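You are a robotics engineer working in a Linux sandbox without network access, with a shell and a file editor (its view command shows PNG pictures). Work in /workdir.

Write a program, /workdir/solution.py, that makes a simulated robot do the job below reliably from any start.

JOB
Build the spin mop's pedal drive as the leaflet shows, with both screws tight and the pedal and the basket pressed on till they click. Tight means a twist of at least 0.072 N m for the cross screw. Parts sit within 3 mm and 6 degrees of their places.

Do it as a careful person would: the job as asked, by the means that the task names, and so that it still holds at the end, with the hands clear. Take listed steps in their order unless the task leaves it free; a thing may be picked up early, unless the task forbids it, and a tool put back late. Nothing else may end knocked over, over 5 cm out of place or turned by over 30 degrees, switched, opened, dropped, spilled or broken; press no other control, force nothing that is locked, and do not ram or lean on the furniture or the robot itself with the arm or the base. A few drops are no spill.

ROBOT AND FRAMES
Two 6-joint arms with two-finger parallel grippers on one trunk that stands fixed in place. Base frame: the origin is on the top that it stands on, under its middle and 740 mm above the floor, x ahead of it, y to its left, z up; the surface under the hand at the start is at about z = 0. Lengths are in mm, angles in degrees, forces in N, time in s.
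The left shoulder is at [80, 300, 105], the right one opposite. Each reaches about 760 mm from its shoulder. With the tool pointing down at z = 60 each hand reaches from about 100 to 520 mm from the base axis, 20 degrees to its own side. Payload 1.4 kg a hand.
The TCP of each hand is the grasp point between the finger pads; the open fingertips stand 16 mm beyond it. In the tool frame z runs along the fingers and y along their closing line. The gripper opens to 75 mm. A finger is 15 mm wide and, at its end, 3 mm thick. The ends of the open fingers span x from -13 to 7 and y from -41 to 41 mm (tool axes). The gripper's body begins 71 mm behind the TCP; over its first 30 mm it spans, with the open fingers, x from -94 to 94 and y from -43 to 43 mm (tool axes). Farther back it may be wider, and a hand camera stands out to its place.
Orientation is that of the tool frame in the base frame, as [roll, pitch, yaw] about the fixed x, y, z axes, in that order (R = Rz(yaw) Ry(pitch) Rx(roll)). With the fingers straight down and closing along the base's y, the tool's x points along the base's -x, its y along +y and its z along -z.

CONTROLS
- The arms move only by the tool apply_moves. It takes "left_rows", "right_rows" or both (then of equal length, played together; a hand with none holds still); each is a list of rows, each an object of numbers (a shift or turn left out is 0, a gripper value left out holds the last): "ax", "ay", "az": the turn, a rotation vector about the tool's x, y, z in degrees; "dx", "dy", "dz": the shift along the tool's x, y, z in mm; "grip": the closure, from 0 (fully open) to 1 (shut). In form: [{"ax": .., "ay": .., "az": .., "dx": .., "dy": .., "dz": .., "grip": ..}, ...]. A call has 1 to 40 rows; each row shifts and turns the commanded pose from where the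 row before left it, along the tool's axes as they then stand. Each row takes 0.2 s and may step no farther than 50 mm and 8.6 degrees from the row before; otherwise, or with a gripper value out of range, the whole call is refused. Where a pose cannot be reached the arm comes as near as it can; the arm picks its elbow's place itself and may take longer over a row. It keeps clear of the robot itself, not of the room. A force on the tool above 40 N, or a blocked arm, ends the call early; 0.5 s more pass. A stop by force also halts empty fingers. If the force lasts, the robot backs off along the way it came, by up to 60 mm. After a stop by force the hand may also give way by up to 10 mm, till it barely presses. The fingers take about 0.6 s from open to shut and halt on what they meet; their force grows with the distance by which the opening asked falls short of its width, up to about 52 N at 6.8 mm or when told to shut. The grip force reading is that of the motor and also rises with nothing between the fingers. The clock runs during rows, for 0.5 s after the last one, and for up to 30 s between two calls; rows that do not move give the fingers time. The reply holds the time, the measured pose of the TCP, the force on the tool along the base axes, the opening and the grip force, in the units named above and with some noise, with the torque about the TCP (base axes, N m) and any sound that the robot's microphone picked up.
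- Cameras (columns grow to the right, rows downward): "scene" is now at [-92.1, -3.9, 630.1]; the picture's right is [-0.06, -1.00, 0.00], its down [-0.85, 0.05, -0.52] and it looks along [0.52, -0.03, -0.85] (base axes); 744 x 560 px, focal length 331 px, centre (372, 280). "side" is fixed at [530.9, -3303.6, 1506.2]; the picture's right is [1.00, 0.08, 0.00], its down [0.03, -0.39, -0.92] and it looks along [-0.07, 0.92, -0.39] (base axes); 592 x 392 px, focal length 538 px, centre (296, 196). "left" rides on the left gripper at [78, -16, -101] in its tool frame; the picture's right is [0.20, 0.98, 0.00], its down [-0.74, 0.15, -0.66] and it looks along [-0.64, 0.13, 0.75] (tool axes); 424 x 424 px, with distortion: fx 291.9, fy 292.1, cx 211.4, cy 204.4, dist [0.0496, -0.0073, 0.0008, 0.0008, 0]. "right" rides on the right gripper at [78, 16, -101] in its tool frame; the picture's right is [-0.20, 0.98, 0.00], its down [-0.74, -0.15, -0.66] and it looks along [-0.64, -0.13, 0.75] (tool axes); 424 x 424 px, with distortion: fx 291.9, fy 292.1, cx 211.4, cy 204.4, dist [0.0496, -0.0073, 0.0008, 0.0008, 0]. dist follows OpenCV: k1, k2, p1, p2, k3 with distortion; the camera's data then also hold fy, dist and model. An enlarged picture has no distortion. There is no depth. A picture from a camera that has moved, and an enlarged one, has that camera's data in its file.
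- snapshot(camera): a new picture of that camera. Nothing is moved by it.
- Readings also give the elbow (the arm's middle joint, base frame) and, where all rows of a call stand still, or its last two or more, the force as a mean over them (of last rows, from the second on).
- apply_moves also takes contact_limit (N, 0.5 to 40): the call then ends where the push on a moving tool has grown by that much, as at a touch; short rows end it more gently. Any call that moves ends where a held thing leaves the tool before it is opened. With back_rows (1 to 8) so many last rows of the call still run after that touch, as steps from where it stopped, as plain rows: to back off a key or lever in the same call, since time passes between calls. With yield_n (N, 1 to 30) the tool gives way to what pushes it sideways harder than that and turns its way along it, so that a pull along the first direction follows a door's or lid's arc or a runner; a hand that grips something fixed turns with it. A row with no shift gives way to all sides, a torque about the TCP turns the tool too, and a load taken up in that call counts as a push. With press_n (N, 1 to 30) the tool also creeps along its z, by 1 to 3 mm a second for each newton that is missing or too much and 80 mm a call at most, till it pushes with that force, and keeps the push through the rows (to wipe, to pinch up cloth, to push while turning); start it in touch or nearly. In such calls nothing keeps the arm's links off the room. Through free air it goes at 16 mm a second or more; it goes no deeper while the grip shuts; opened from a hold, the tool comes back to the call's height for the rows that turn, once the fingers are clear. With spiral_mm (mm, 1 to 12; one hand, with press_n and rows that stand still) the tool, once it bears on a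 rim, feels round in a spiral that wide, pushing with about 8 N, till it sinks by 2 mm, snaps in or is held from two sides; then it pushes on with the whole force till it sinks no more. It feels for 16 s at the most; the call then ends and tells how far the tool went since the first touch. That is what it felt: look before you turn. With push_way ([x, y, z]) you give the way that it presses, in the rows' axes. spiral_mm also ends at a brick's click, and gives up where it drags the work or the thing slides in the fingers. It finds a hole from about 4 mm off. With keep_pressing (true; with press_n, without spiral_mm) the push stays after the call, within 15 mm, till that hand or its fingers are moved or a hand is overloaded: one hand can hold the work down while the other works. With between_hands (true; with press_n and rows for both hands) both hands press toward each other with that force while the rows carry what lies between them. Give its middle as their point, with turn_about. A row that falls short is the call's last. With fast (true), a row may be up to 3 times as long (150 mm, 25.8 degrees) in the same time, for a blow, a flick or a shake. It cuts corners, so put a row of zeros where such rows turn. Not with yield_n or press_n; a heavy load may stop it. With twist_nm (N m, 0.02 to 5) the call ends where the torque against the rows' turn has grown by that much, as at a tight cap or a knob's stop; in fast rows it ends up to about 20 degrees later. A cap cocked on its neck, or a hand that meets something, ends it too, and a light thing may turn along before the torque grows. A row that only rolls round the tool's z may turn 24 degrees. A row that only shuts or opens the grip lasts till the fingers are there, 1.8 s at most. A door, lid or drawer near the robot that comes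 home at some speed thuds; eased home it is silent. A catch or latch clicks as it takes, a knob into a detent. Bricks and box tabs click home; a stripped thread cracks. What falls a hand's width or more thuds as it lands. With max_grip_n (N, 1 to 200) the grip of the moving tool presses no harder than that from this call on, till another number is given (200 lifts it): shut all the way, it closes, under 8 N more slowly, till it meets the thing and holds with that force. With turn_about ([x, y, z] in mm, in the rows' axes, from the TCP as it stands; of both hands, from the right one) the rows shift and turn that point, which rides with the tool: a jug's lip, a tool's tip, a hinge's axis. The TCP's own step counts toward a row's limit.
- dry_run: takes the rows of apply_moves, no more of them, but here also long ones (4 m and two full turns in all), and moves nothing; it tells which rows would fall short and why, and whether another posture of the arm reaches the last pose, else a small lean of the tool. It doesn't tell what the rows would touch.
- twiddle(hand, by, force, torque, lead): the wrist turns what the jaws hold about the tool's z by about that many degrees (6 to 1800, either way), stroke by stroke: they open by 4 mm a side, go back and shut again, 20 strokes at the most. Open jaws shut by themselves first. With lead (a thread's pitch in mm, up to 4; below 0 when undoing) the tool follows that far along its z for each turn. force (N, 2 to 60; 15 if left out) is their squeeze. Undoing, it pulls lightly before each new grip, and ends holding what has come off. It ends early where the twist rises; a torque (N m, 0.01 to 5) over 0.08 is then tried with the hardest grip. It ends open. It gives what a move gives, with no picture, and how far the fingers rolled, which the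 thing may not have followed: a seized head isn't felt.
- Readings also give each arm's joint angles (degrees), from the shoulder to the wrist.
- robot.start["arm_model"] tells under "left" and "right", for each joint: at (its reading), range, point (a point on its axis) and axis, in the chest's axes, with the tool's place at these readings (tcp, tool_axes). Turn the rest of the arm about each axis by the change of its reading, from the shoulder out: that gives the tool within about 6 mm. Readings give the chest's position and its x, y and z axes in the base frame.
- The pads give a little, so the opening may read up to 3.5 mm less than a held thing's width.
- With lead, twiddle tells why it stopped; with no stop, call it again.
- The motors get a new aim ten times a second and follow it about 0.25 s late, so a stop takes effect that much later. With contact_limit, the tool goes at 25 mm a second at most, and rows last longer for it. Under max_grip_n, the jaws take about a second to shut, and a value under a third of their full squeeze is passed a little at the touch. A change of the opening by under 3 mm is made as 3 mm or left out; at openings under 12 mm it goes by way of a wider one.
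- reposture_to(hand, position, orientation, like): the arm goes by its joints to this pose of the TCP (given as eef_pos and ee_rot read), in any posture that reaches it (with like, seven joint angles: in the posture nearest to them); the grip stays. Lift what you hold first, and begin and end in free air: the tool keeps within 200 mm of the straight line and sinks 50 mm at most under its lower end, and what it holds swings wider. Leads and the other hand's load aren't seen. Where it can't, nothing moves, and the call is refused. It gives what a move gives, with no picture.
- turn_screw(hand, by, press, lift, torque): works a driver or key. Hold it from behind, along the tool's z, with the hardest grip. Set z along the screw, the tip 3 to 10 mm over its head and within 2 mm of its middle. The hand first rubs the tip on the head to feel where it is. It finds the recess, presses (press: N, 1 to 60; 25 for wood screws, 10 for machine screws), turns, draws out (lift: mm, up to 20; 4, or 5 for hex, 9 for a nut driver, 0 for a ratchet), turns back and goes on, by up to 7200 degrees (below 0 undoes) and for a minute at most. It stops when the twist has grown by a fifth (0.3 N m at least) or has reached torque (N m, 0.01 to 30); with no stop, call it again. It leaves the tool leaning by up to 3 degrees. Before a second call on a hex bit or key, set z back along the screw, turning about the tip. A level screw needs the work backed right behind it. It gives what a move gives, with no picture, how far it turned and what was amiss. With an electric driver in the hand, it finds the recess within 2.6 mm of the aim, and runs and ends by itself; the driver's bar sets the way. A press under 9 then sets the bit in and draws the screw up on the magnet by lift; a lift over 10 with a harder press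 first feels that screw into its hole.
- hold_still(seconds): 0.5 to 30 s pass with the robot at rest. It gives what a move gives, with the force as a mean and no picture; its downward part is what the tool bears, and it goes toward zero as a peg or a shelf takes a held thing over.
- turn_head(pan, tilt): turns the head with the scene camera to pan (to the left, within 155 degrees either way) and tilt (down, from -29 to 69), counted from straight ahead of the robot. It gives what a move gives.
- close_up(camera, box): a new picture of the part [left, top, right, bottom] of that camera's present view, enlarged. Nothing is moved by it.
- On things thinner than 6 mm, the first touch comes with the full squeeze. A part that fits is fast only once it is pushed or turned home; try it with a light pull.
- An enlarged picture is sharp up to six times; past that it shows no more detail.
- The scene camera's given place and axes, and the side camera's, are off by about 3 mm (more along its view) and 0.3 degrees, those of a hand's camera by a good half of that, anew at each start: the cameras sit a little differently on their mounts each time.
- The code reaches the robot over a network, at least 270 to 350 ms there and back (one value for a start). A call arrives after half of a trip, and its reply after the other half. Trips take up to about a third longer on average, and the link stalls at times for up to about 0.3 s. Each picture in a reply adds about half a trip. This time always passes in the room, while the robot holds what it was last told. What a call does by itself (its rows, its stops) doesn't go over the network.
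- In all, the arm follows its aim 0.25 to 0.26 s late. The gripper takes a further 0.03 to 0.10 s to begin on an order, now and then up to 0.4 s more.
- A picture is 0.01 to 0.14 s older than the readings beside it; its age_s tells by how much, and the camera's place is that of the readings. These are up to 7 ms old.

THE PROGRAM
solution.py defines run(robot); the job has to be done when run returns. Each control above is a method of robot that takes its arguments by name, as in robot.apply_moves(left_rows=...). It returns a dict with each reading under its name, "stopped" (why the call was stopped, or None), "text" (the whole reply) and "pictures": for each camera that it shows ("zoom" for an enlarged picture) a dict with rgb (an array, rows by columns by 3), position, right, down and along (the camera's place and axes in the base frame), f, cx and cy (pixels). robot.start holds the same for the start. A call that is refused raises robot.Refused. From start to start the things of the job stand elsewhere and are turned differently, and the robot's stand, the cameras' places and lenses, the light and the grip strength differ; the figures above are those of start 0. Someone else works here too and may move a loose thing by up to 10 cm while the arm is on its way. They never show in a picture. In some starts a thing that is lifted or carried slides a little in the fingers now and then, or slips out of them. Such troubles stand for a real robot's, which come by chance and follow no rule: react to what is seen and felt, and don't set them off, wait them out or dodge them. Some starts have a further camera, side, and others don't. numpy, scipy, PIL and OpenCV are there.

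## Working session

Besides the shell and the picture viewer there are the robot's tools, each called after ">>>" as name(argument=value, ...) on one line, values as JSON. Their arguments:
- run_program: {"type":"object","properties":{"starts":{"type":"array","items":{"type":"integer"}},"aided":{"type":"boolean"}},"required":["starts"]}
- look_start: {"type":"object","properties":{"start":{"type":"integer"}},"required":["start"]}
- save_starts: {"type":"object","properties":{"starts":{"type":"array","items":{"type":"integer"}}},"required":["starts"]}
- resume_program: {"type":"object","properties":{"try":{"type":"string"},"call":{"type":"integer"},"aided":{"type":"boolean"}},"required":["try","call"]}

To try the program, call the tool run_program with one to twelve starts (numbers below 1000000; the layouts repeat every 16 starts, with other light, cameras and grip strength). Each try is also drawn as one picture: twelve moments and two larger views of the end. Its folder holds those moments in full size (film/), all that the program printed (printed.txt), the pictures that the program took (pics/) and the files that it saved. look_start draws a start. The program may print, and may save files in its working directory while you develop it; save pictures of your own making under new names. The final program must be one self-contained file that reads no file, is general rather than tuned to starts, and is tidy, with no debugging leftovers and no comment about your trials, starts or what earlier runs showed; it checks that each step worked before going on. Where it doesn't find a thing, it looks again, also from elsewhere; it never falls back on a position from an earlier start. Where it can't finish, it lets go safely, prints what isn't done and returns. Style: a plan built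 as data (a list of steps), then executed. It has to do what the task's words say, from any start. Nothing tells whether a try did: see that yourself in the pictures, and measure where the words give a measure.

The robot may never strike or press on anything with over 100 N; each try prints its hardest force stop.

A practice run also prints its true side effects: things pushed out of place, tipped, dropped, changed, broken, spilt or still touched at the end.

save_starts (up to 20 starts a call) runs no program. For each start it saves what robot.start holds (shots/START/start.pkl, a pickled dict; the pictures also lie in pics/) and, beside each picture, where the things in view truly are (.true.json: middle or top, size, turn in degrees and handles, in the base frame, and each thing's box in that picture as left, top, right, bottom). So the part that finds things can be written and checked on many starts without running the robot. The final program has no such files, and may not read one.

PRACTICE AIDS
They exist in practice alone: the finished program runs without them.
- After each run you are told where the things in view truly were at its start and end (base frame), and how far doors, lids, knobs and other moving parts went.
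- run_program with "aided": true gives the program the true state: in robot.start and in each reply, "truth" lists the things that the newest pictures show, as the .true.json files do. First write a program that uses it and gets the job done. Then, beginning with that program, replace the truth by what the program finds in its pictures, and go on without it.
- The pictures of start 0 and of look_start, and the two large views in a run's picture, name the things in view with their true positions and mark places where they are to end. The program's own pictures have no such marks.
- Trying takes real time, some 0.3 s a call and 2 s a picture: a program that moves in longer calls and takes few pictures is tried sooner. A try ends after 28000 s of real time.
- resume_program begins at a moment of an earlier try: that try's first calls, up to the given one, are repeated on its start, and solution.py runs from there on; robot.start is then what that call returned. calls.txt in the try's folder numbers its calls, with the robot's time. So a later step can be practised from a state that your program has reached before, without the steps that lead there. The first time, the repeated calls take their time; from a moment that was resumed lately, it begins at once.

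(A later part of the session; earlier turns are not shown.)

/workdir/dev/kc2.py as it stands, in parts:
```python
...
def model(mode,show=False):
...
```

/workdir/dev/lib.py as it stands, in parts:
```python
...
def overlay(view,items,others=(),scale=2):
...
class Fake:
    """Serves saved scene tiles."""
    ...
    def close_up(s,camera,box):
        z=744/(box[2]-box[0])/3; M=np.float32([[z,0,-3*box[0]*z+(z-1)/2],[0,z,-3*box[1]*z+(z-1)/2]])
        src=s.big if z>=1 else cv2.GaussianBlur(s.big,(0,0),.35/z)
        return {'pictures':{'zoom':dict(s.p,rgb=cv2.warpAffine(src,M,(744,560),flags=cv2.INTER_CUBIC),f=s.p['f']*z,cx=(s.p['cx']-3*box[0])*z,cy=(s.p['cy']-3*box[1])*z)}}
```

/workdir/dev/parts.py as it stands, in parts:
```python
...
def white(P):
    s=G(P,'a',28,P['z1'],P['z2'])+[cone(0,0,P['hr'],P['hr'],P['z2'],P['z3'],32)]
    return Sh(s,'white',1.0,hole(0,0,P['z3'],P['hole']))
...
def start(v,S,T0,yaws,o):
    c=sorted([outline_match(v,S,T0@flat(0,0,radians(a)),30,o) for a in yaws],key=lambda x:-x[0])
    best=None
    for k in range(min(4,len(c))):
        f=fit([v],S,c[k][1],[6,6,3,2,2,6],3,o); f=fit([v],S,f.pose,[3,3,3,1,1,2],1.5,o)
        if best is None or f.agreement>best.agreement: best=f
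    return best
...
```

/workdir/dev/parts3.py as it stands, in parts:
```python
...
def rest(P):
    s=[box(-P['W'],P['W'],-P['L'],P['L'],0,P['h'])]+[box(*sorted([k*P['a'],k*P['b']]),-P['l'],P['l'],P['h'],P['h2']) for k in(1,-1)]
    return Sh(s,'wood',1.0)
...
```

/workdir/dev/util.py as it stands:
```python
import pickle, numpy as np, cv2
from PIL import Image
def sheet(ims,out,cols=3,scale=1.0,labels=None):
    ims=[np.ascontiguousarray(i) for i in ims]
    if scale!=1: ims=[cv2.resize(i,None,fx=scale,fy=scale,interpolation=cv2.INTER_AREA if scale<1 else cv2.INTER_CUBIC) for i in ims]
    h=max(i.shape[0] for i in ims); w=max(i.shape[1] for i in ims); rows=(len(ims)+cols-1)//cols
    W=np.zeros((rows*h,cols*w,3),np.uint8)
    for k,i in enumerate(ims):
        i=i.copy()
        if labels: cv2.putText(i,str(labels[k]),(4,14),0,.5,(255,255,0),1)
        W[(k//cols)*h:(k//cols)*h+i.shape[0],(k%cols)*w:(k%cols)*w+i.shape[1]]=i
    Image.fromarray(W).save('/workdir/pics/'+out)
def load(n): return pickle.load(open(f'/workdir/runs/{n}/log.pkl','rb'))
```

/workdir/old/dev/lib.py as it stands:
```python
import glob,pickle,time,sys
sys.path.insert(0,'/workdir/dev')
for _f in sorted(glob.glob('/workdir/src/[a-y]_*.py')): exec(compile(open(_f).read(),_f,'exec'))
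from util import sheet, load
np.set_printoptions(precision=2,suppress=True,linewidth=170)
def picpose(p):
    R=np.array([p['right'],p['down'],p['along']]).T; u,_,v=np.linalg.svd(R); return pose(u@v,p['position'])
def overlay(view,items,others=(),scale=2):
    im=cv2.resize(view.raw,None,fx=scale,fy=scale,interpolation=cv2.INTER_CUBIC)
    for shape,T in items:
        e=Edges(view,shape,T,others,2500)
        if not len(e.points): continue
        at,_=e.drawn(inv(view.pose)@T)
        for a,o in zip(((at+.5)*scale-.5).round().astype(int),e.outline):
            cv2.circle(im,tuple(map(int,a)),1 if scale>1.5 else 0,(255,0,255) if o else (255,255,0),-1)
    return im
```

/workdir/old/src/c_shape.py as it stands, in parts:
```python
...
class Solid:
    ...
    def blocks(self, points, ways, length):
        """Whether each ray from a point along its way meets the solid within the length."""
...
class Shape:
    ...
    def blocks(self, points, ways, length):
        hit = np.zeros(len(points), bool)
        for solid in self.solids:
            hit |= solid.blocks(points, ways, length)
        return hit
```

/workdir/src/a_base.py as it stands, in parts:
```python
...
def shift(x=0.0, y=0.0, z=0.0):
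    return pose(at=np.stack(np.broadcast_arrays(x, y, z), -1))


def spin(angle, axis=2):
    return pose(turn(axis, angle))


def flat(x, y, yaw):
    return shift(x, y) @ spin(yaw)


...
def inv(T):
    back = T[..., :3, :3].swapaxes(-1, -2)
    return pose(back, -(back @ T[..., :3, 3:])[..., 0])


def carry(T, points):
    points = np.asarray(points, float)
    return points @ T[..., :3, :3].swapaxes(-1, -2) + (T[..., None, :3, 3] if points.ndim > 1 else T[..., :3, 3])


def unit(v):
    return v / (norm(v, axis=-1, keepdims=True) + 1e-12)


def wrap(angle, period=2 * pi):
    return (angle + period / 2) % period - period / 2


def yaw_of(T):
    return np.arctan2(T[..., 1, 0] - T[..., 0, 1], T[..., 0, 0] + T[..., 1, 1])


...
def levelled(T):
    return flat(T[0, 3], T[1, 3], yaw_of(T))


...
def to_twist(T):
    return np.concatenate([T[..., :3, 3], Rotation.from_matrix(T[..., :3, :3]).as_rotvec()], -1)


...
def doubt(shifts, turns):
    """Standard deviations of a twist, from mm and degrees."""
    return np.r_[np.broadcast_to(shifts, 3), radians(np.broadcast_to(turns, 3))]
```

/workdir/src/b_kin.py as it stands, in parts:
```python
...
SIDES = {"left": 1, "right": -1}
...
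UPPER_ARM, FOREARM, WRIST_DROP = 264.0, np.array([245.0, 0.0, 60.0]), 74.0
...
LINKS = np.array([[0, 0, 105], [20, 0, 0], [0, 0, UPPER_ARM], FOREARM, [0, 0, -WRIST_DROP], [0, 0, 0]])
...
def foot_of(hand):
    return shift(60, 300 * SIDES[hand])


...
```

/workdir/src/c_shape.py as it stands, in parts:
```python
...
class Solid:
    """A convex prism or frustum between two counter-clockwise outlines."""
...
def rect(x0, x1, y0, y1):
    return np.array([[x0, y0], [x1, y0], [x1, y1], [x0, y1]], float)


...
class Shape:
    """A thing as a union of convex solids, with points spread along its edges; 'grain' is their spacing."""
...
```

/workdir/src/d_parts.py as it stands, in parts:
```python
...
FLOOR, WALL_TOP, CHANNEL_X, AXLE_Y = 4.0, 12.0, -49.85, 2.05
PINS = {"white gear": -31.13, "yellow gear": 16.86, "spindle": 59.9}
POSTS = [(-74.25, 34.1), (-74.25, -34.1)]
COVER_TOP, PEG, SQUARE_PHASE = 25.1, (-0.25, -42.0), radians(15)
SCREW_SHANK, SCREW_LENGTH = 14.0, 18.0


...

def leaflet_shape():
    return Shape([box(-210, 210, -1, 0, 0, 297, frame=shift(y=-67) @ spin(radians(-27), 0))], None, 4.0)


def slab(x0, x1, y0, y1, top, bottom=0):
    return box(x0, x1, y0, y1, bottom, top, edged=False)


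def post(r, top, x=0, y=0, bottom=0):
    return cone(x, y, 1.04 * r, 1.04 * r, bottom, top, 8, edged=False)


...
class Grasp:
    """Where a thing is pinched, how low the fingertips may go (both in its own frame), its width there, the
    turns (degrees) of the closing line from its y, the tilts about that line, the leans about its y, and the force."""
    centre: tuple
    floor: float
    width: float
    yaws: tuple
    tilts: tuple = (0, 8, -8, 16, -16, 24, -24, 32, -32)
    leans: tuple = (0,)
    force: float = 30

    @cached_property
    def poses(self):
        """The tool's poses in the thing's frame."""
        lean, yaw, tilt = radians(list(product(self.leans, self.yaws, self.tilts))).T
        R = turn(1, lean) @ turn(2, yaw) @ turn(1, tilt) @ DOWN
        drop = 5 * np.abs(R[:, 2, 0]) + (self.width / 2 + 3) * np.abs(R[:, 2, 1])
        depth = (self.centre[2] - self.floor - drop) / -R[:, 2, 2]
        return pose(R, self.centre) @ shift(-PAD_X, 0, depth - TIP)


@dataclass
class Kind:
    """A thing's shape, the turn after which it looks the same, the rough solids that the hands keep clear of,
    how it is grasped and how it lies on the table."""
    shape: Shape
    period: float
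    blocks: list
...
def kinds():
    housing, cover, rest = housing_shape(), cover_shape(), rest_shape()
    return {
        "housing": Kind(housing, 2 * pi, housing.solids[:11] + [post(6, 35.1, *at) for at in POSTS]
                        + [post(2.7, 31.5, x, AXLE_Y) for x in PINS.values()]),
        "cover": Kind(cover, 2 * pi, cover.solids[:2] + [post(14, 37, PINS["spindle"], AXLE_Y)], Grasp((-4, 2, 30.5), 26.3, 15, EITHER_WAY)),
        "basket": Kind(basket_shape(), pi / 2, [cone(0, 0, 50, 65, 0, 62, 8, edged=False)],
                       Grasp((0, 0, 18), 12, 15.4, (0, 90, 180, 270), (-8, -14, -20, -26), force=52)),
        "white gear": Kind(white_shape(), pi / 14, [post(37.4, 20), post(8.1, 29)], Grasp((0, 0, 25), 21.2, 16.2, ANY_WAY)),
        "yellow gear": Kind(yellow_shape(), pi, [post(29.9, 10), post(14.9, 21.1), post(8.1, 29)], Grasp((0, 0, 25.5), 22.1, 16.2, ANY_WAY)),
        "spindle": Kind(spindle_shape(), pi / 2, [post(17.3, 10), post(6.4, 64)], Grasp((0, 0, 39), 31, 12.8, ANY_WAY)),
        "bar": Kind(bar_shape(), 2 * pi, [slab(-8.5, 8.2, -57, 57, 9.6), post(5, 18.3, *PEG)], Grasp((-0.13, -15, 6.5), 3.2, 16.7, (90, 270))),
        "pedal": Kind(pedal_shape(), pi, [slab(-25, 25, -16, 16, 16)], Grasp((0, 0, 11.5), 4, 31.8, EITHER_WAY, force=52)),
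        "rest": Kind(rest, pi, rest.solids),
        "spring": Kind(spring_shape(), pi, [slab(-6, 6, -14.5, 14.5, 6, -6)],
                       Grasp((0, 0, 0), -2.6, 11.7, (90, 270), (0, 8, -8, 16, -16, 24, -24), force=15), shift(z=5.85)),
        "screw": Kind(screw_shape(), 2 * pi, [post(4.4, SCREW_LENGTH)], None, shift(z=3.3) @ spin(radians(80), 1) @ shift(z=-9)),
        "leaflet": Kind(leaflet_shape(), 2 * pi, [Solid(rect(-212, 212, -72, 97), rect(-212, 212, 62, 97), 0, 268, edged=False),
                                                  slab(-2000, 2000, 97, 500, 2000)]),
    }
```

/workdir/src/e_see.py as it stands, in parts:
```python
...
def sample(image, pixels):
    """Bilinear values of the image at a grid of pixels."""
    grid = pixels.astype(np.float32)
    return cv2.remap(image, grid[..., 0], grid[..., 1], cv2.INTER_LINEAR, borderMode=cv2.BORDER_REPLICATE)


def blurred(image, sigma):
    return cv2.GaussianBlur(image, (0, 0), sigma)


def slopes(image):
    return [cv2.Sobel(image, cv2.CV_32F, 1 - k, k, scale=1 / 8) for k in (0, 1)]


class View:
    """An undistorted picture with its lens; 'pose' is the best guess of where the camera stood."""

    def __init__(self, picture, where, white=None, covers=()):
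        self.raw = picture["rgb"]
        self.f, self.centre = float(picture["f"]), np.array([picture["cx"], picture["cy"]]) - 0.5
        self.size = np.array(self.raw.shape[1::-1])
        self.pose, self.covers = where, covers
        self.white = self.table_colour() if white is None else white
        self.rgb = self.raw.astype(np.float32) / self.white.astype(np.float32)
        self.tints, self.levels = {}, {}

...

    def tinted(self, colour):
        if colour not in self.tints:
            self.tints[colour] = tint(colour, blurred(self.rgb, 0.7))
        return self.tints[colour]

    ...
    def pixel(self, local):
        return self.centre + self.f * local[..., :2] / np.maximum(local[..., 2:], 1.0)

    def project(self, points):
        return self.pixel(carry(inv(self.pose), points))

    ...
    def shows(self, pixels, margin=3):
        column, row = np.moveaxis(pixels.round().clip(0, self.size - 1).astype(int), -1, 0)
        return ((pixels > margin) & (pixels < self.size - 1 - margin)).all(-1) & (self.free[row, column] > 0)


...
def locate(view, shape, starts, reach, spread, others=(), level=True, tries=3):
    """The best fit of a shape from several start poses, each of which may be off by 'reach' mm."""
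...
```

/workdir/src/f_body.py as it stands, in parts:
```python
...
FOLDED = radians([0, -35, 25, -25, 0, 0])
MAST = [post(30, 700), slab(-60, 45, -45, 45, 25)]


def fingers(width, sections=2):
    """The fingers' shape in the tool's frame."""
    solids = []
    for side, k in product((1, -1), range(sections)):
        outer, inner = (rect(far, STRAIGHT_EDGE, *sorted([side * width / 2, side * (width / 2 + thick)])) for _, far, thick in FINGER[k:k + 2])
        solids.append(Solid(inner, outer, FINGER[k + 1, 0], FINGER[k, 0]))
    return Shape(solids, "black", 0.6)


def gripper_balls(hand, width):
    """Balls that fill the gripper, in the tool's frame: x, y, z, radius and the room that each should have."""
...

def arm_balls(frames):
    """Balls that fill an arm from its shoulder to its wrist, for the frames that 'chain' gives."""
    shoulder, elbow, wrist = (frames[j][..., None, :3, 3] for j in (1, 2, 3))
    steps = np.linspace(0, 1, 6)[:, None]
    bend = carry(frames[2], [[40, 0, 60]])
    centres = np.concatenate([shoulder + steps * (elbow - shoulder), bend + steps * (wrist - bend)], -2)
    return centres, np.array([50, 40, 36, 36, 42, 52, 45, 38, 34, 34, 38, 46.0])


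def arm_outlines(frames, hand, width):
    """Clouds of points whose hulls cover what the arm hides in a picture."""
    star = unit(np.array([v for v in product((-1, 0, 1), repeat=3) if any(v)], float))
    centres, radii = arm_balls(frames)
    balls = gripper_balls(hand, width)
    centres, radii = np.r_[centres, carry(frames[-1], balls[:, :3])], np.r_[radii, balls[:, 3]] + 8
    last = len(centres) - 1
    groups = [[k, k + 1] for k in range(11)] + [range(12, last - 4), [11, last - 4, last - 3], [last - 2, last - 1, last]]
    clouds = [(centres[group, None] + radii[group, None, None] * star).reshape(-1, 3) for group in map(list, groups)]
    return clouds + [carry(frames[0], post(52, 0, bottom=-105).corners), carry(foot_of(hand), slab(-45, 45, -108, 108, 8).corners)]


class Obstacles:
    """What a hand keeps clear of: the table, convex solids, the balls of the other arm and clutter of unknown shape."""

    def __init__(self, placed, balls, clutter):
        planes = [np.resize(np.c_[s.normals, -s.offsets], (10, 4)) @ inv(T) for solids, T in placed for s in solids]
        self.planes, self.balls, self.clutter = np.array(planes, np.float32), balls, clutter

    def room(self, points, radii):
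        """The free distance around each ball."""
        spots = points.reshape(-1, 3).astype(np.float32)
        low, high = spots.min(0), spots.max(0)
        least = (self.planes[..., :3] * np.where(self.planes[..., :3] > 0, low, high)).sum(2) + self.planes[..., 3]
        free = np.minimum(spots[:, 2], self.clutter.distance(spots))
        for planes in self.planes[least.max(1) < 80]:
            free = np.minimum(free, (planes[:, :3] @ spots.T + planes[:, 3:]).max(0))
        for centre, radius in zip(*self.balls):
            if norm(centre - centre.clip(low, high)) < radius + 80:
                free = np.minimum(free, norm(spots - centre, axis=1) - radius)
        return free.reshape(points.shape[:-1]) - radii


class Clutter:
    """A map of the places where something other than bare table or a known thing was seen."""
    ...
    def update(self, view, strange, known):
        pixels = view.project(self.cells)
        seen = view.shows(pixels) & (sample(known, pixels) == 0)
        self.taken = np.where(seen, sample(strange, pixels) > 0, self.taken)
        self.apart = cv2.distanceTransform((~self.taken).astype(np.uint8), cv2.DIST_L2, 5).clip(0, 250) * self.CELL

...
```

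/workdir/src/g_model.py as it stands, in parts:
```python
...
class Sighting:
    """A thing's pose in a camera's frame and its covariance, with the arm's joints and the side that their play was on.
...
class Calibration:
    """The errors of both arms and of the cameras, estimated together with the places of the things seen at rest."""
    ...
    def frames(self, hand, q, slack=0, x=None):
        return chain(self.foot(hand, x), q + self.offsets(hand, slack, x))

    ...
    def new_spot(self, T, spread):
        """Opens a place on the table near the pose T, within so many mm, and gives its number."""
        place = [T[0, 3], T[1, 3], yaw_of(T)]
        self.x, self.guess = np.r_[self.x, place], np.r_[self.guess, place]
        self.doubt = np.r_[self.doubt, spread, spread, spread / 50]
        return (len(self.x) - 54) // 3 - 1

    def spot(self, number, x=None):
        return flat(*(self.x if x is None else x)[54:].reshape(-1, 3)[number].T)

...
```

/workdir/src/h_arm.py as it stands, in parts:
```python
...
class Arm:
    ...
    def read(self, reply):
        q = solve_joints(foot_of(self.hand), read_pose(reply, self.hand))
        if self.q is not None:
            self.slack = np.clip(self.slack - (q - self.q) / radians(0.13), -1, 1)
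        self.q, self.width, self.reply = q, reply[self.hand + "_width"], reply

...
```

View /workdir/pics/a.png

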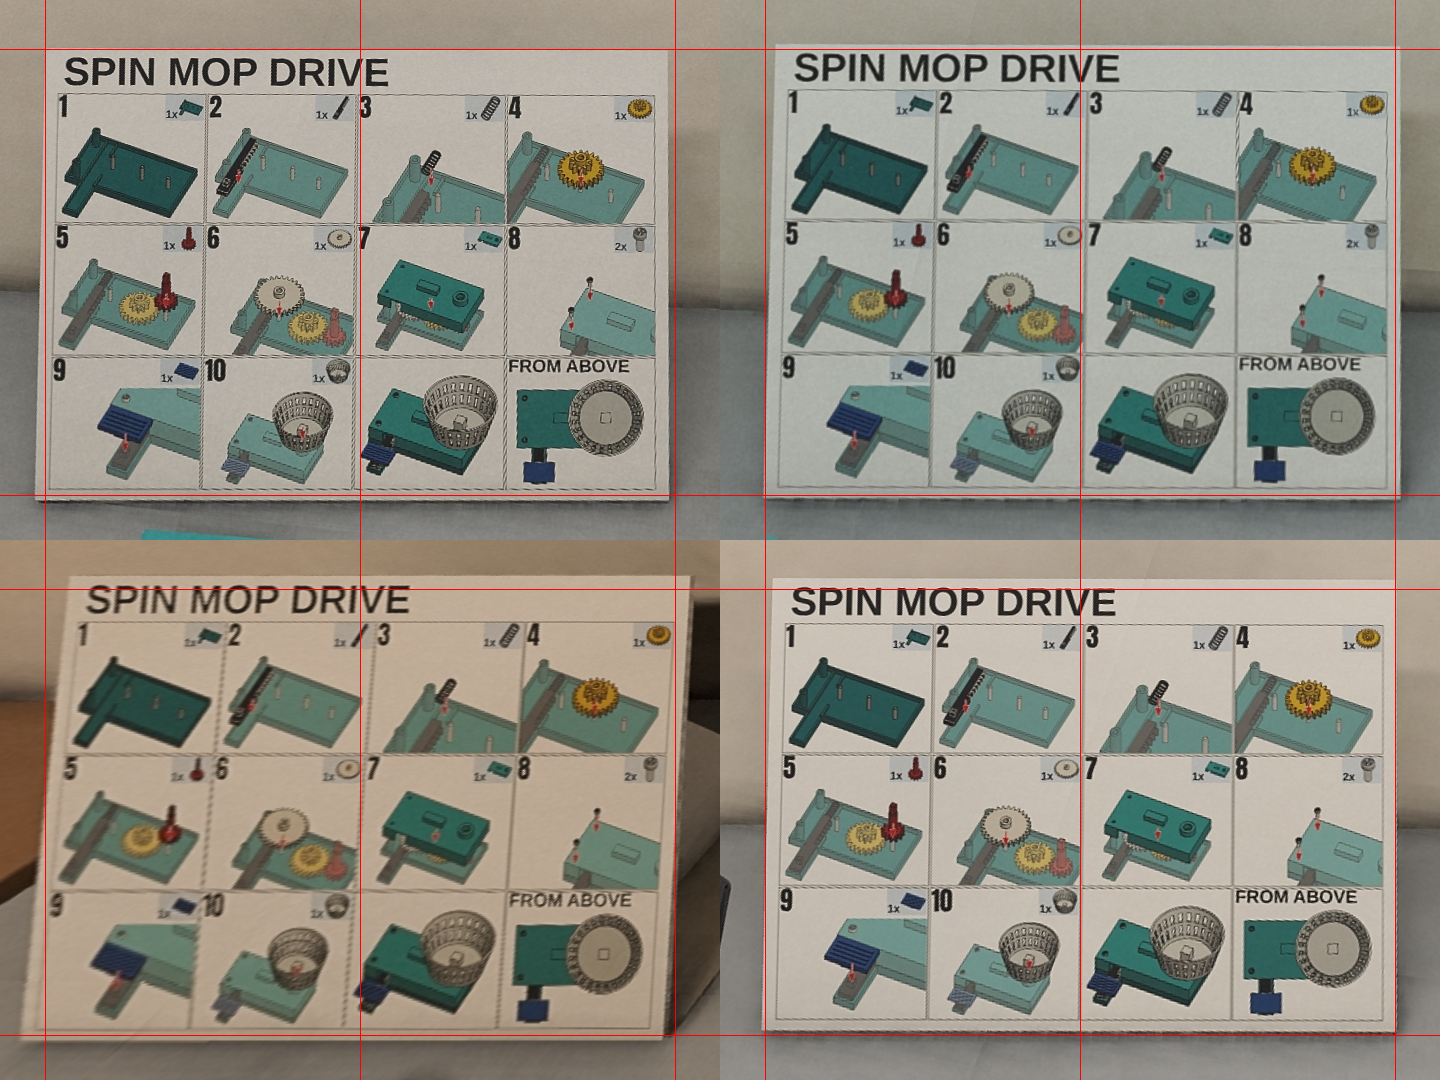

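```bash
cd /workdir && python - <<'EOF'
s=open('src/d_parts.py').read()
a=s.index('def leaflet_shape'); b=s.index('def slab')
s=s[:a]+'''def leaflet_shape():
    return Shape([box(-210, 210, 0, 1, 0, 297, frame=CARD)], None, 4.0)


'''+s[b:]
s=s.replace("SCREW_SHANK, SCREW_LENGTH = 14.0, 18.0","SCREW_SHANK, SCREW_LENGTH = 14.0, 18.0\nCARD = shift(y=-94) @ spin(radians(-27), 0)")
s=s.replace("Solid(rect(-212, 212, -72, 97), rect(-212, 212, 62, 97), 0, 268, edged=False)","Solid(rect(-215, 215, -99, 97), rect(-215, 215, 38, 97), 0, 270, edged=False)")
s=s.replace("slab(-2000, 2000, 97, 500, 2000)","slab(-2000, 2000, 105, 500, 2000)")
open('src/d_parts.py','w').write(s)
EOF
cat > src/i_bench.py <<'EOF'
# ---------------------------------------------------------------- knowing where things are

@dataclass(eq=False)
class Thing:
    """'place' is its pose on the table, or in its parent once it rides on that; None while it is not known."""
    name: str
    kind: Kind
    place: np.ndarray = None
    parent: "Thing" = None
    spot: int = None

    @property
    def pose(self):
        return self.place if self.parent is None else self.parent.pose @ self.place

    @property
    def middle(self):
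        return carry(self.pose, self.kind.shape.centre)

    def put(self, place, parent=None):
        self.place, self.parent, self.spot = place, parent, None


def peaks(image, most, floor):
    """The rows and columns of an image's highest local maxima."""
    found = np.argwhere((image == cv2.dilate(image, np.ones((9, 9), np.uint8))) & (image > floor))
    return found[np.argsort(-image[tuple(found.T)])][:most]


def paint(mask, view, points):
    """Fills the outline that the points have in the view."""
    ahead = carry(inv(view.pose), points)
    ahead = ahead[ahead[:, 2] > 10]
    if len(ahead) > 2:
        cv2.fillConvexPoly(mask, cv2.convexHull(view.pixel(ahead).clip(-2e4, 2e4).round().astype(np.int32)), 1)


class Bench:
    """The robot's arms and cameras, and what they have found out about the things on the table."""
    GOOD = 0.55

    def __init__(self, robot):
        self.robot, self.model, self.clutter = robot, Calibration(robot.start), Clutter()
        self.arms = {hand: Arm(robot, hand, self.model) for hand in SIDES}
        self.lenses = {name: View(robot.start["pictures"][name], np.eye(4)) for name in ("scene", *SIDES)}
        table = kinds()
        self.things = {name: Thing(name, table[name.rstrip(" 12")]) for name in (
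            "leaflet", "housing", "cover", "basket", "white gear", "yellow gear", "spindle", "bar", "pedal", "rest", "spring",
            "screw 1", "screw 2")}

    def known(self, *but):
        return [thing for thing in self.things.values() if thing.place is not None and thing not in but]

    def obstacles(self, arm, *but):
        other = next(a for a in self.arms.values() if a is not arm)
        centres, radii = arm_balls(other.frames)
        balls = gripper_balls(other.hand, other.width)[-21:]
        placed = [(thing.kind.blocks, thing.pose) for thing in self.known(arm.load, *but)] + [(MAST, np.eye(4))]
        placed += [([post(48, 130), slab(-40, 40, -102, 102, 6)], foot_of(hand)) for hand in SIDES]
        return Obstacles(placed, (np.r_[centres, carry(other.tool, np.r_[balls[:, :3], [[-8, 0, -10], [-30, 0, -45]]])],
                                  np.r_[radii, balls[:, 3], 45, 55]), self.clutter)

    # ------------------------------------------------------------ taking pictures

    def camera(self, name):
        arm = self.arms.get(name)
        return self.model.camera(name, arm.q, arm.slack) if arm else self.model.camera(name)

    def viewed(self, name, picture):
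        where = self.camera(name)
        clouds = [cloud for hand, arm in self.arms.items() if hand != name for cloud in arm_outlines(arm.frames, hand, arm.width)]
        clouds += [solid.corners for solid in [post(34, 480), MAST[1]]]
        return View(picture, where, self.lenses[name].white, [carry(inv(where), cloud) for cloud in clouds], name)

    def zoomed(self, name, corner, size):
        box = np.r_[corner, corner + size].round(2).tolist()
        return self.robot.close_up(camera=name, box=box)["pictures"]["zoom"]

    def picture(self, name, centre=None, radius=None):
        """A view of a ball around this centre, as near as the camera has it, or all that the camera sees."""
        lens = self.lenses[name]
        size, middle = lens.size.astype(float), lens.size / 2
        if centre is not None:
            local = carry(inv(self.camera(name)), centre)
            spread = 2 * radius * lens.f * norm(local) / max(local[2], 30) ** 2
            size, middle = size * np.clip(spread / size.min(), 1 / 6, 1), lens.pixel(local)
        return self.viewed(name, self.zoomed(name, np.clip(middle - size / 2, 0, lens.size - size), size))

    def overview(self):
        """The scene camera's whole view, at twice the size."""
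        half = self.lenses["scene"].size / 2
        tiles = [[self.zoomed("scene", half * [i, j], half) for i in (0, 1)] for j in (0, 1)]
        return self.viewed("scene", dict(tiles[0][0], rgb=np.vstack([np.hstack([t["rgb"] for t in row]) for row in tiles])))

    def hiding(self, view, thing, at):
        """The shapes that may stand between the camera and a thing near this point."""
        eye, others = view.pose[:3, 3], []
        way = unit(at - eye)
        for other in self.known(thing):
            arm = next((a for a in self.arms.values() if a.load is other), None)
            T = arm.tool @ arm.grip if arm else other.pose
            along = (carry(T, other.kind.shape.centre) - eye) @ way
            aside = norm(carry(T, other.kind.shape.centre) - eye - along * way)
            if aside < other.kind.shape.radius + thing.kind.shape.radius and along < norm(at - eye) + 100:
                others.append((other.kind.shape, T))
        arm = self.arms.get(view.camera)
        return others + ([(fingers(arm.width), arm.tool)] if arm else [])

    # ------------------------------------------------------------ looking at things whose place is roughly known

    def fitted(self, view, thing, starts, reach, spread, level=True):
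        others = self.hiding(view, thing, carry(starts[0], thing.kind.shape.centre))
        return locate(view, thing.kind.shape, starts, reach, spread, others, level)

    def note(self, thing, found):
        """Takes in a fit of a thing that rests on the table or is fixed to one that does."""
        root, seat = (thing.parent, thing.place) if thing.parent else (thing, np.eye(4))
        frame = levelled(found.pose @ inv(root.kind.lie @ seat))
        if root.spot is None or np.abs(to_twist(inv(self.model.spot(root.spot)) @ frame) * [1, 1, 0, 0, 0, 50]).max() > 3.5:
            root.spot = self.model.new_spot(frame, 20)
        shape, eye = thing.kind.shape, inv(found.local)[:3, 3]
        depth = (eye - shape.centre) * 0.1 / shape.radius
        flaws = np.diag(np.r_[[0.1] * 3, [0.1 / shape.radius] * 3] ** 2) + np.pad(np.outer(depth, depth), (0, 3))
        covariance = np.linalg.inv(found.information + np.diag(doubt(100, 60) ** -2)) + flaws
        arm = self.arms.get(found.view.camera)
        q, slack = (arm.q, arm.slack) if arm else (np.zeros(6), np.zeros(6))
        root.place = self.model.add(Sighting(found.view.camera, q, slack, found.local, covariance, root.spot, root.kind.lie @ seat)) @ inv(seat)
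        found.view.pose = self.camera(found.view.camera)

    def sight(self, camera, thing, reach=8, view=None):
        """Looks at a thing where it should be. Tells whether it is there."""
        view = view or self.picture(camera, thing.middle, thing.kind.shape.radius + reach + 4)
        turns = radians(np.arange(0, 0.3 * reach, 2.0))
        starts = [shift(*thing.middle) @ spin(angle) @ shift(*-thing.middle) @ thing.pose for angle in np.r_[turns, -turns[1:]]]
        found = self.fitted(view, thing, starts, reach, doubt(max(2, reach / 3), [0.12 * reach + 0.5] * 2 + [3]))
        if found.merit > self.GOOD:
            self.note(thing, found)
        return found.merit > self.GOOD

    # ------------------------------------------------------------ searching

    def silhouettes(self, view, *but):
        mask = np.zeros(view.raw.shape[:2], np.uint8)
        for thing in self.known(*but):
            for block in thing.kind.blocks[:1 if thing.name == "leaflet" else None]:
                paint(mask, view, carry(thing.pose, block.corners + 3 * unit(block.corners - block.centre)))
        return mask

    def find_leaflet(self, view):
        """Finds the leaflet by its three rows of four teal pictures, and then by its outline."""
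        teal = blurred((view.tinted("teal") > 0.25).astype(np.float32), view.f / 70)
        inside = [(x, 0, z) for x in (-150, -50, 50, 150) for z in (48, 135, 210)]
        outside = [(x, 0, z) for x in (-150, -50, 50, 150) for z in (0, 275)] + [(x, 0, z) for x in (-225, 225) for z in (48, 135, 210)]
        x, y, yaw = (grid.ravel() for grid in np.mgrid[200:900:16, -700:700:16, -1.6:1.6:0.1])
        poses = flat(x, y, yaw + np.arctan2(y, x) - pi / 2)
        column, row = view.project(carry(poses @ CARD, inside + outside)).clip(0, view.size - 1).astype(int).T
        best = poses[np.argmax(teal[row[:12], column[:12]].mean(0) - teal[row[12:], column[12:]].mean(0))]
        leaflet = self.things["leaflet"]
        found = self.fitted(view, leaflet, [best @ spin(angle) for angle in radians([0, -3, 3, -6, 6])], 15, doubt([9, 9, 1], [0.3, 0.3, 3]))
        leaflet.put(levelled(found.pose if found.merit > 0.4 else best))

    def candidates(self, view, thing):
        """Places where the view shows a patch of about the thing's colour and size."""
        shape = thing.kind.shape
        cell = max(1.5, shape.radius / 12)
        x, y = np.mgrid[-120:900:cell, -800:800:cell]
        grid = np.dstack([x, y, np.full(x.shape, carry(thing.kind.lie, shape.centre)[2])])
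        pixels = view.project(grid)
        open_ = (view.shows(pixels) & (sample(self.silhouettes(view, thing), pixels) == 0)).astype(np.float32)
        patch = sample(view.tinted(shape.colour) if shape.colour else view.speckle, pixels) * open_
        width = shape.radius / cell
        lumps = blurred(patch, 0.4 * width) - (1.0 if shape.colour else 2.0) * blurred(patch, 1.1 * width)
        return [grid[i, j] for i, j in peaks(lumps, 5 if shape.colour else 14, 0.02)]

    def search(self, view, thing):
        """Looks for a thing all over the view, and at the likely places closely. Tells whether it was found."""
        kind, tries = thing.kind, []
        yaws = np.linspace(0, kind.period, int(kind.period / radians(5 if kind.shape.colour else 15)) + 1, endpoint=False)
        for point in self.candidates(view, thing):
            starts = [pose(at=(point - carry(spin(yaw) @ kind.lie, kind.shape.centre)) * [1, 1, 0]) @ spin(yaw) @ kind.lie for yaw in yaws]
            tries.append(self.fitted(view, thing, starts, 0.4 * kind.shape.radius, doubt([4, 4, 1], [0.4, 0.4, 4])))
            if tries[-1].merit > 0.7 and kind.shape.colour:
                break
        for rough in sorted(tries, key=lambda f: -f.merit)[:2 if kind.shape.colour else 4]:
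            middle = carry(rough.pose, kind.shape.centre)
            starts = [shift(*middle) @ spin(yaw) @ shift(*-middle) @ rough.pose for yaw in yaws]
            near = self.picture(view.camera, middle, 1.3 * kind.shape.radius + 10)
            found = self.fitted(near, thing, starts, 4, doubt([3, 3, 1.5], [0.6, 0.6, 4]))
            if found.merit > self.GOOD and found.share > 0.4:
                thing.put(found.pose)
                self.note(thing, found)
                return True
        return False

    def survey(self, view):
        """Checks the loose things that the view should show, searches for the missing ones and maps the rest."""
        if self.things["leaflet"].place is None:
            self.find_leaflet(view)
        held = [arm.load for arm in self.arms.values()]
        loose = [thing for thing in self.things.values() if not thing.parent and thing not in held and thing.name not in ("leaflet", "spring")]
        for thing in loose:
            if thing.place is None:
                self.search(view, thing)
        self.clutter.update(view, view.strange, self.silhouettes(view))


EOF
python - <<'EOF'
s=open('/workdir/src/e_see.py').read()
s=s.replace('''white=None, covers=()):
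        self.raw = picture["rgb"]''','''white=None, covers=(), camera=None):
        self.raw, self.camera = picture["rgb"], camera''')
s=s.replace('''    def tinted(self, colour):''','''    @cached_property
    def speckle(self):
        """Small grey marks on grey ground, as bare metal makes them."""
        smooth = blurred(self.rgb, 0.7)
        ground = cv2.medianBlur(self.raw, 31) / self.white.astype(np.float32)
        grey = (np.ptp(smooth, axis=2) < 0.3 * smooth.mean(2) + 0.03) & (np.ptp(ground, axis=2) < 0.25 * ground.mean(2))
        return np.clip(np.abs(smooth.mean(2) / (ground.mean(2) + 0.02) - 1) / 0.25 - 0.15, 0, 1) * grey

    @cached_property
    def strange(self):
        """The pixels that show neither the bare table nor a shadow on it."""
        smooth = blurred(self.rgb, 1.2)
        level = smooth.mean(2)
        return cv2.morphologyEx(((np.ptp(smooth, axis=2) > 0.22 * level) | (level < 0.42)).astype(np.uint8), cv2.MORPH_OPEN, np.ones((3, 3)))

    def tinted(self, colour):''')
open('/workdir/src/e_see.py','w').write(s)
EOF
cat > dev/t4.py <<'EOF'
from lib import *
NAMES={'housing':'gear housing','cover':'gear cover','basket':'spin basket','spindle':'red spindle','bar':'toothed bar','rest':'spring rest','screw':'cross screw','spring':'return spring'}
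def terr(thing,truth):
    n=thing.name.rstrip(' 12'); c=[t for t in truth if t['name']==NAMES.get(n,n)]
    if thing.place is None: return 'MISSING'
    if not c: return '?'
    p=carry(thing.pose,[0,-29,0]) if n=='housing' else thing.middle if n!='leaflet' else thing.pose[:3,3]
    t=min(c,key=lambda t:norm(p[:2]-t['centre'][:2])); d=norm(p[:2]-t['centre'][:2])
    yaw=yaw_of(thing.pose@inv(thing.kind.lie))+(radians(15) if n=='spindle' else pi/28 if n=='white gear' else 0)
    return f"{d:.0f}/{degrees(wrap(yaw-radians(t['yaw']),pi/2 if n=='screw' else thing.kind.period)):.0f}"
if __name__=='__main__':
  ims=[]
  for n in map(int,sys.argv[1:]):
    R=Fake(n,1); B=Bench(R); t0=time.time(); log=[]
    orig=B.fitted
    def fitted(view,thing,*a,**k):
        f=orig(view,thing,*a,**k); log.append((thing.name,view.size[0]<800,f.merit,f.share)); return f
    B.fitted=fitted
    v=B.overview(); B.survey(v); print(n,round(time.time()-t0),'s')
    for t in B.things.values():
        if t.name!='spring': print('  ',t.name,terr(t,R.truth),' '.join(('z' if z else '')+f'{m:.2f}' for nm,z,m,s in log if nm==t.name))
    im=overlay(v,[(t.kind.shape,t.pose) for t in B.known()],scale=1); im[v.free==0]//=2
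    for p in v.project(B.clutter.cells[B.clutter.taken][::3]).astype(int): cv2.circle(im,tuple(map(int,p)),0,(255,0,0))
    ims.append(im[60:1020])
  sheet(ims,'a.png',2,.62 if len(ims)>1 else 1)
EOF
cd dev && python t4.py 16
```

```text
16 17 s
   leaflet 9/-1 0.96
   housing 3/-0 0.47 0.94 z0.98
   cover 1/0 0.98 z0.99
   basket 2/-8 0.22 0.86 z0.87
   white gear 1/0 0.92 z0.88
   yellow gear 1/-33 0.94 z0.87
   spindle 3/-1 0.90 z0.91
   bar MISSING 0.47 0.38 0.38 0.55 0.57 z0.37 z0.45
   pedal MISSING 0.85 z0.72
   rest 500/73 0.69 0.73 z0.62
   screw 1 674/34 0.75 0.44 0.54 0.45 0.64 0.76 0.93 0.92 0.95 1.00 0.80 0.73 0.65 0.80 z0.91 z0.84
   screw 2 2/-35 0.75 0.44 0.54 0.45 0.64 0.76 0.93 0.92 1.00 0.80 0.73 0.65 0.80 0.94 z0.93 z0.81 z0.91
```

View /workdir/pics/a.png

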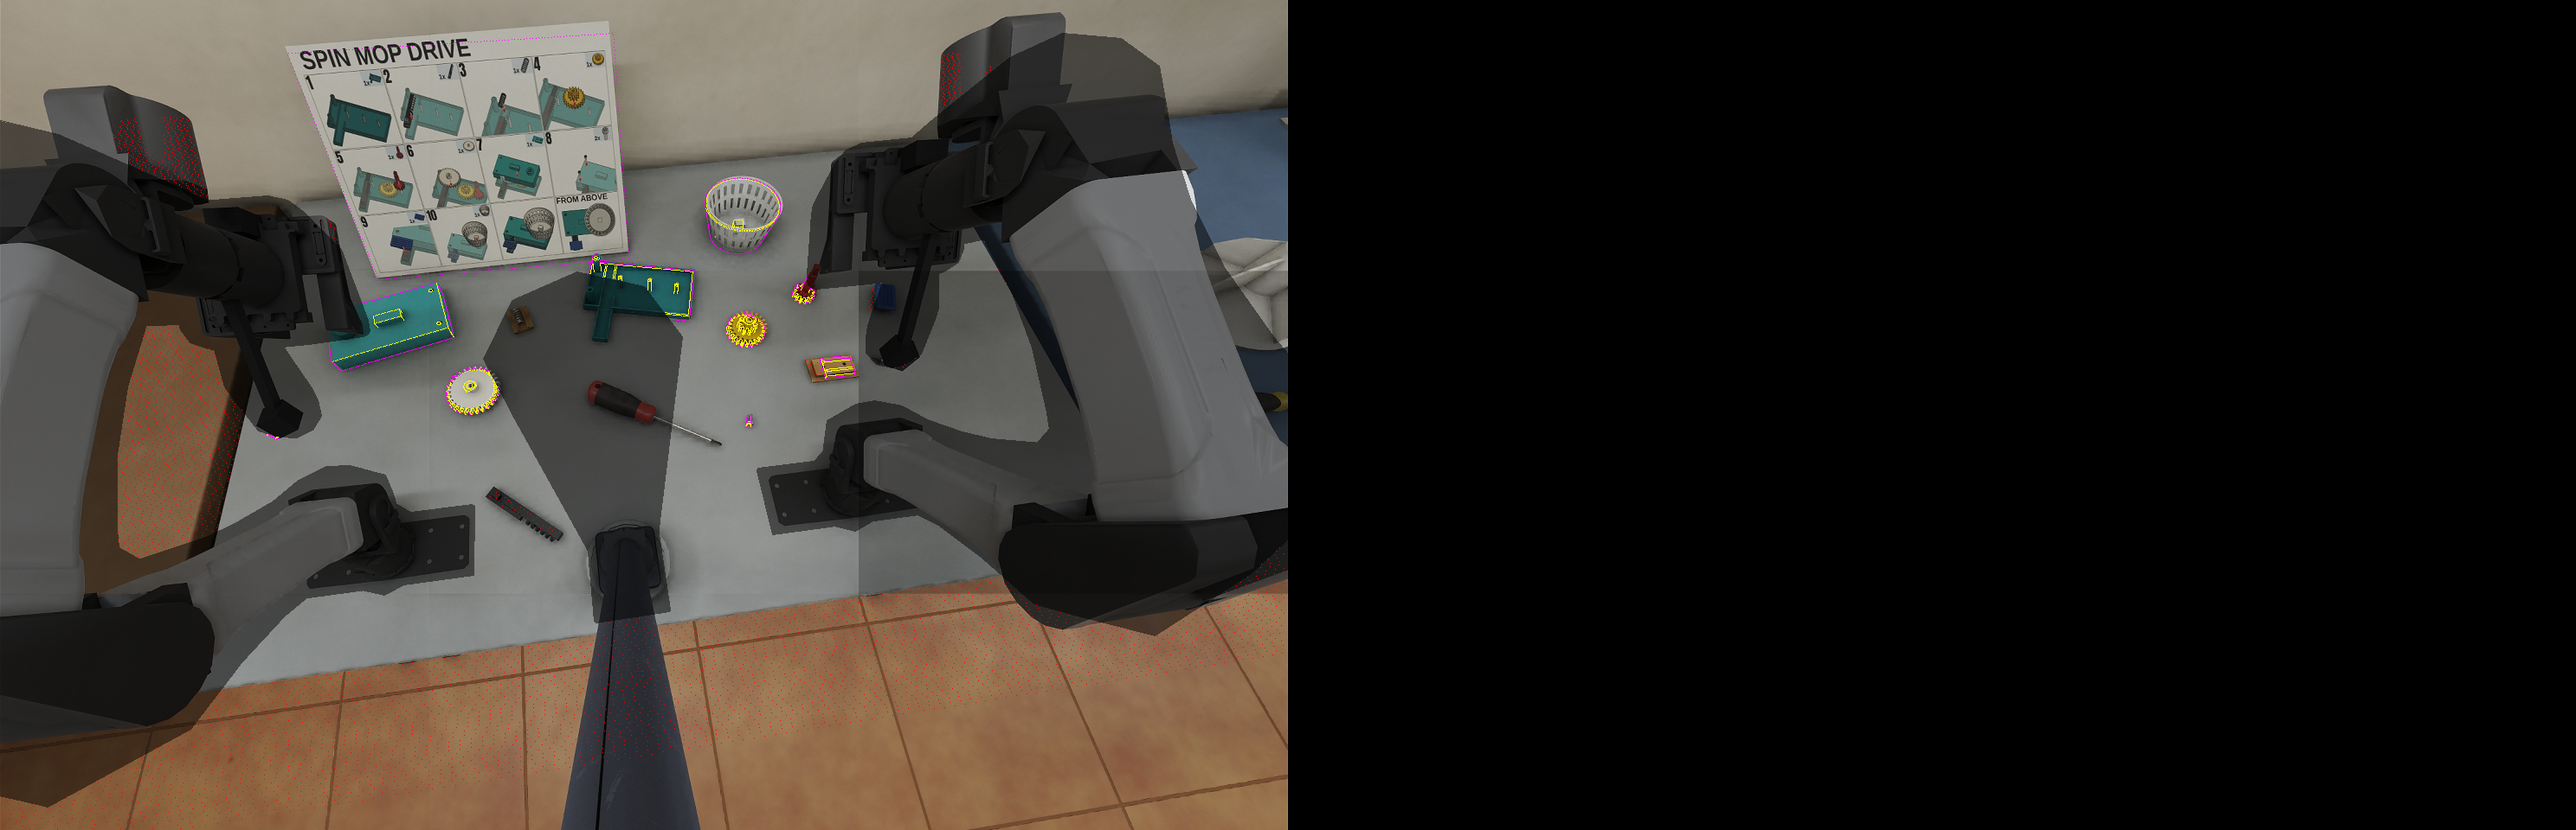

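```bash
cd /workdir && python - <<'EOF'
s=open('src/f_body.py').read()
s=s.replace("MAST = [post(30, 700), slab(-60, 45, -45, 45, 25)]","MAST = [Solid(rect(-25, 25, -25, 25), rect(-190, -140, -25, 25), 0, 560, edged=False), slab(-50, 42, -45, 45, 25)]")
a=s.index('def arm_balls'); b=s.index('class Obstacles')
s=s[:a]+'''def arm_balls(frames):
    """Balls that fill an arm from its shoulder to its wrist, for the frames that 'chain' gives."""
    steps = np.linspace(0, 1, 6)[:, None]
    links = steps * LINKS[2], FOREARM - (1 - steps) * [205, 0, 0], [[55, 0, -30], [55, 0, -80]]
    centres = np.concatenate([carry(frame, points) for frame, points in zip(frames[1:4], links)], -2)
    return centres, np.array([50, 40, 36, 36, 42, 55, 48, 38, 34, 34, 38, 46, 42, 42.0])


def arm_outlines(frames, hand, width):
    """Clouds of points whose hulls cover what the arm hides in a picture."""
    star = unit(np.array([v for v in product((-1, 0, 1), repeat=3) if any(v)], float))
    centres, radii = arm_balls(frames)
    balls = gripper_balls(hand, width)
    centres, radii = np.r_[centres, carry(frames[-1], balls[:, :3])], np.r_[radii, balls[:, 3]] + 10
    last = len(centres) - 1
    groups = [[k, k + 1] for k in range(11)] + [range(14, last - 4), [11, 12, 13, last - 4, last - 3], [last - 2, last - 1, last]]
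    clouds = [(centres[group, None] + radii[group, None, None] * star).reshape(-1, 3) for group in map(list, groups)]
    return clouds + [carry(foot_of(hand), solid.corners) for solid in ARM_BASE]


'''+s[b:]
s=s.replace("\n\ndef fingers(","ARM_BASE = [post(48, 110), slab(-42, 42, -104, 104, 6)]\n\n\ndef fingers(",1)
open('src/f_body.py','w').write(s)
s=open('src/i_bench.py').read()
s=s.replace("[([post(48, 130), slab(-40, 40, -102, 102, 6)], foot_of(hand)) for hand in SIDES]","[(ARM_BASE, foot_of(hand)) for hand in SIDES]")
s=s.replace("for solid in [post(34, 480), MAST[1]]]","for solid in MAST]")
s=s.replace('''            if found.merit > self.GOOD and found.share > 0.4:
''','''            if found.merit > 0.7 and found.share > 0.4 and (kind.shape.colour or self.stands_out(found, kind.shape) > 0.2):
''')
s=s.replace('''    def search(self, view, thing):''','''    def stands_out(self, found, shape):
        """How much more the fitted outline of a metal thing is marked inside than the ground around it."""
        view, inside = found.view, np.zeros(found.view.raw.shape[:2], np.uint8)
        paint(inside, view, carry(found.pose, shape.corners))
        apart = cv2.distanceTransform(1 - inside, cv2.DIST_L2, 3) * found.local[2, 3] / view.f
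        marks = norm(np.dstack(slopes(blurred(view.rgb, 1.0))), axis=2) / (view.rgb.mean(2) + 0.1) > 0.04 + 2 * view.grain
        return marks[inside > 0].mean() - 3 * (marks | (view.strange > 0))[(apart > 2.5) & (apart < 6)].mean()

    def search(self, view, thing):''')
open('src/i_bench.py','w').write(s)
s=open('dev/t4.py').read()
s=s.replace("log.append((thing.name,view.size[0]<800,f.merit,f.share))","log.append((thing.name,view.size[0]<800,f.merit,B.stands_out(f,thing.kind.shape) if 'screw' in thing.name and view.size[0]<800 else f.share))")
s=s.replace("+f'{m:.2f}' for nm,z,m,s in log if nm==t.name)","+f'{m:.2f}'+(f'({s:.2f})' if z else '') for nm,z,m,s in log if nm==t.name and (z or 'screw' not in nm))")
s=s.replace("sheet(ims,'a.png',2,.62 if len(ims)>1 else 1)","sheet(ims,'a.png',min(2,len(ims)),.55 if len(ims)>1 else 1)")
s=s.replace("""        if t.name!='spring': print('  ',t.name,terr(t,R.truth),' '.join""","""        if t.name!='spring': print(' |',t.name[:6],terr(t,R.truth),' '.join""").replace("'screw' not in nm)))","'screw' not in nm)),end='')\n    print()")
open('dev/t4.py','w').write(s)
EOF
cd dev && python t4.py 16 17 20 22
```

```text
16 17 s
 | leafle 9/-1 0.96 | housin 2/-0 0.92 z0.99(1.00) | cover 0/0 0.98 z0.99(0.80) | basket 2/-2 0.21 0.86 z0.87(1.00) | white  1/0 0.89 z0.86(1.00) | yellow 1/-33 0.94 z0.89(1.00) | spindl 2/-1 0.89 z0.90(0.70) | bar 1/-0 0.48 0.32 0.57 0.96 z0.95(1.00) | pedal MISSING 0.46 z0.33(0.80) | rest MISSING 0.69 0.73 z0.62(1.00) z0.64(1.00) | screw  2/-35 z0.88(-0.95) z0.82(-0.64) z0.91(0.87) | screw  MISSING z0.88(-0.92) z0.78(-0.64) z0.71(-0.80) z1.00(-0.95)
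17 19 s
 | leafle ? 1.00 | housin 5/-0 0.59 0.92 z0.97(1.00) | cover 6/-1 0.98 z0.97(0.82) | basket 2/-0 0.09 0.15 0.83 z0.85(1.00) | white  MISSING 0.10 0.20 0.10 0.11 0.08 z0.14(0.78) z0.12(0.39) | yellow 2/-1 0.92 z0.90(1.00) | spindl 1/-1 0.88 z0.88(1.00) | bar MISSING 0.52 0.34 0.65 0.39 0.39 z0.53(0.61) z0.36(1.00) | pedal 4/-0 0.90 z0.78(1.00) | rest 4/0 0.53 0.60 0.87 z0.87(1.00) | screw  MISSING z0.89(-1.59) z0.59(-0.93) z0.71(-0.60) z0.93(-1.86) | screw  MISSING z0.89(-1.59) z0.59(-0.93) z0.71(-0.60) z0.93(-1.86)
20 19 s
 | leafle 16/1 0.97 | housin 2/1 0.51 0.87 z0.97(1.00) | cover 3/0 0.98 z0.92(1.00) | basket MISSING 0.01 0.27 0.19 0.09 0.18 z0.11(0.71) z0.12(0.60) | white  2/-0 0.04 0.05 0.02 0.07 0.73 z0.83(1.00) | yellow 4/1 0.90 z0.83(1.00) | spindl 4/0 0.91 z0.90(1.00) | bar MISSING 0.66 0.65 0.32 0.07 0.14 z0.33(1.00) z0.59(0.21) | pedal 5/0 0.75 z0.85(1.00) | rest MISSING 0.66 0.41 0.76 z0.64(1.00) z0.62(1.00) | screw  3/36 z0.85(0.64) | screw  MISSING z0.63(-0.64) z0.69(0.60) z0.62(-0.92) z0.56(-0.98)
22 19 s
 | leafle 7/-1 1.00 | housin 4/0 0.38 0.92 z0.98(1.00) | cover 2/0 1.00 z0.99(1.00) | basket MISSING 0.10 0.09 0.02 0.01 0.07 z0.07(1.00) z0.06(1.00) | white  2/-0 0.88 z0.88(1.00) | yellow MISSING 0.33 0.03 0.27 0.21 0.06 z0.17(1.00) z0.20(1.00) | spindl 3/-0 0.89 z0.86(0.92) | bar 2/-0 0.36 0.95 z0.92(1.00) | pedal 4/-0 0.88 z0.84(1.00) | rest 2/0 0.59 0.58 0.29 0.26 0.96 z0.91(1.00) | screw  2/37 z0.89(0.64) | screw  2/35 z0.92(0.73)
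```

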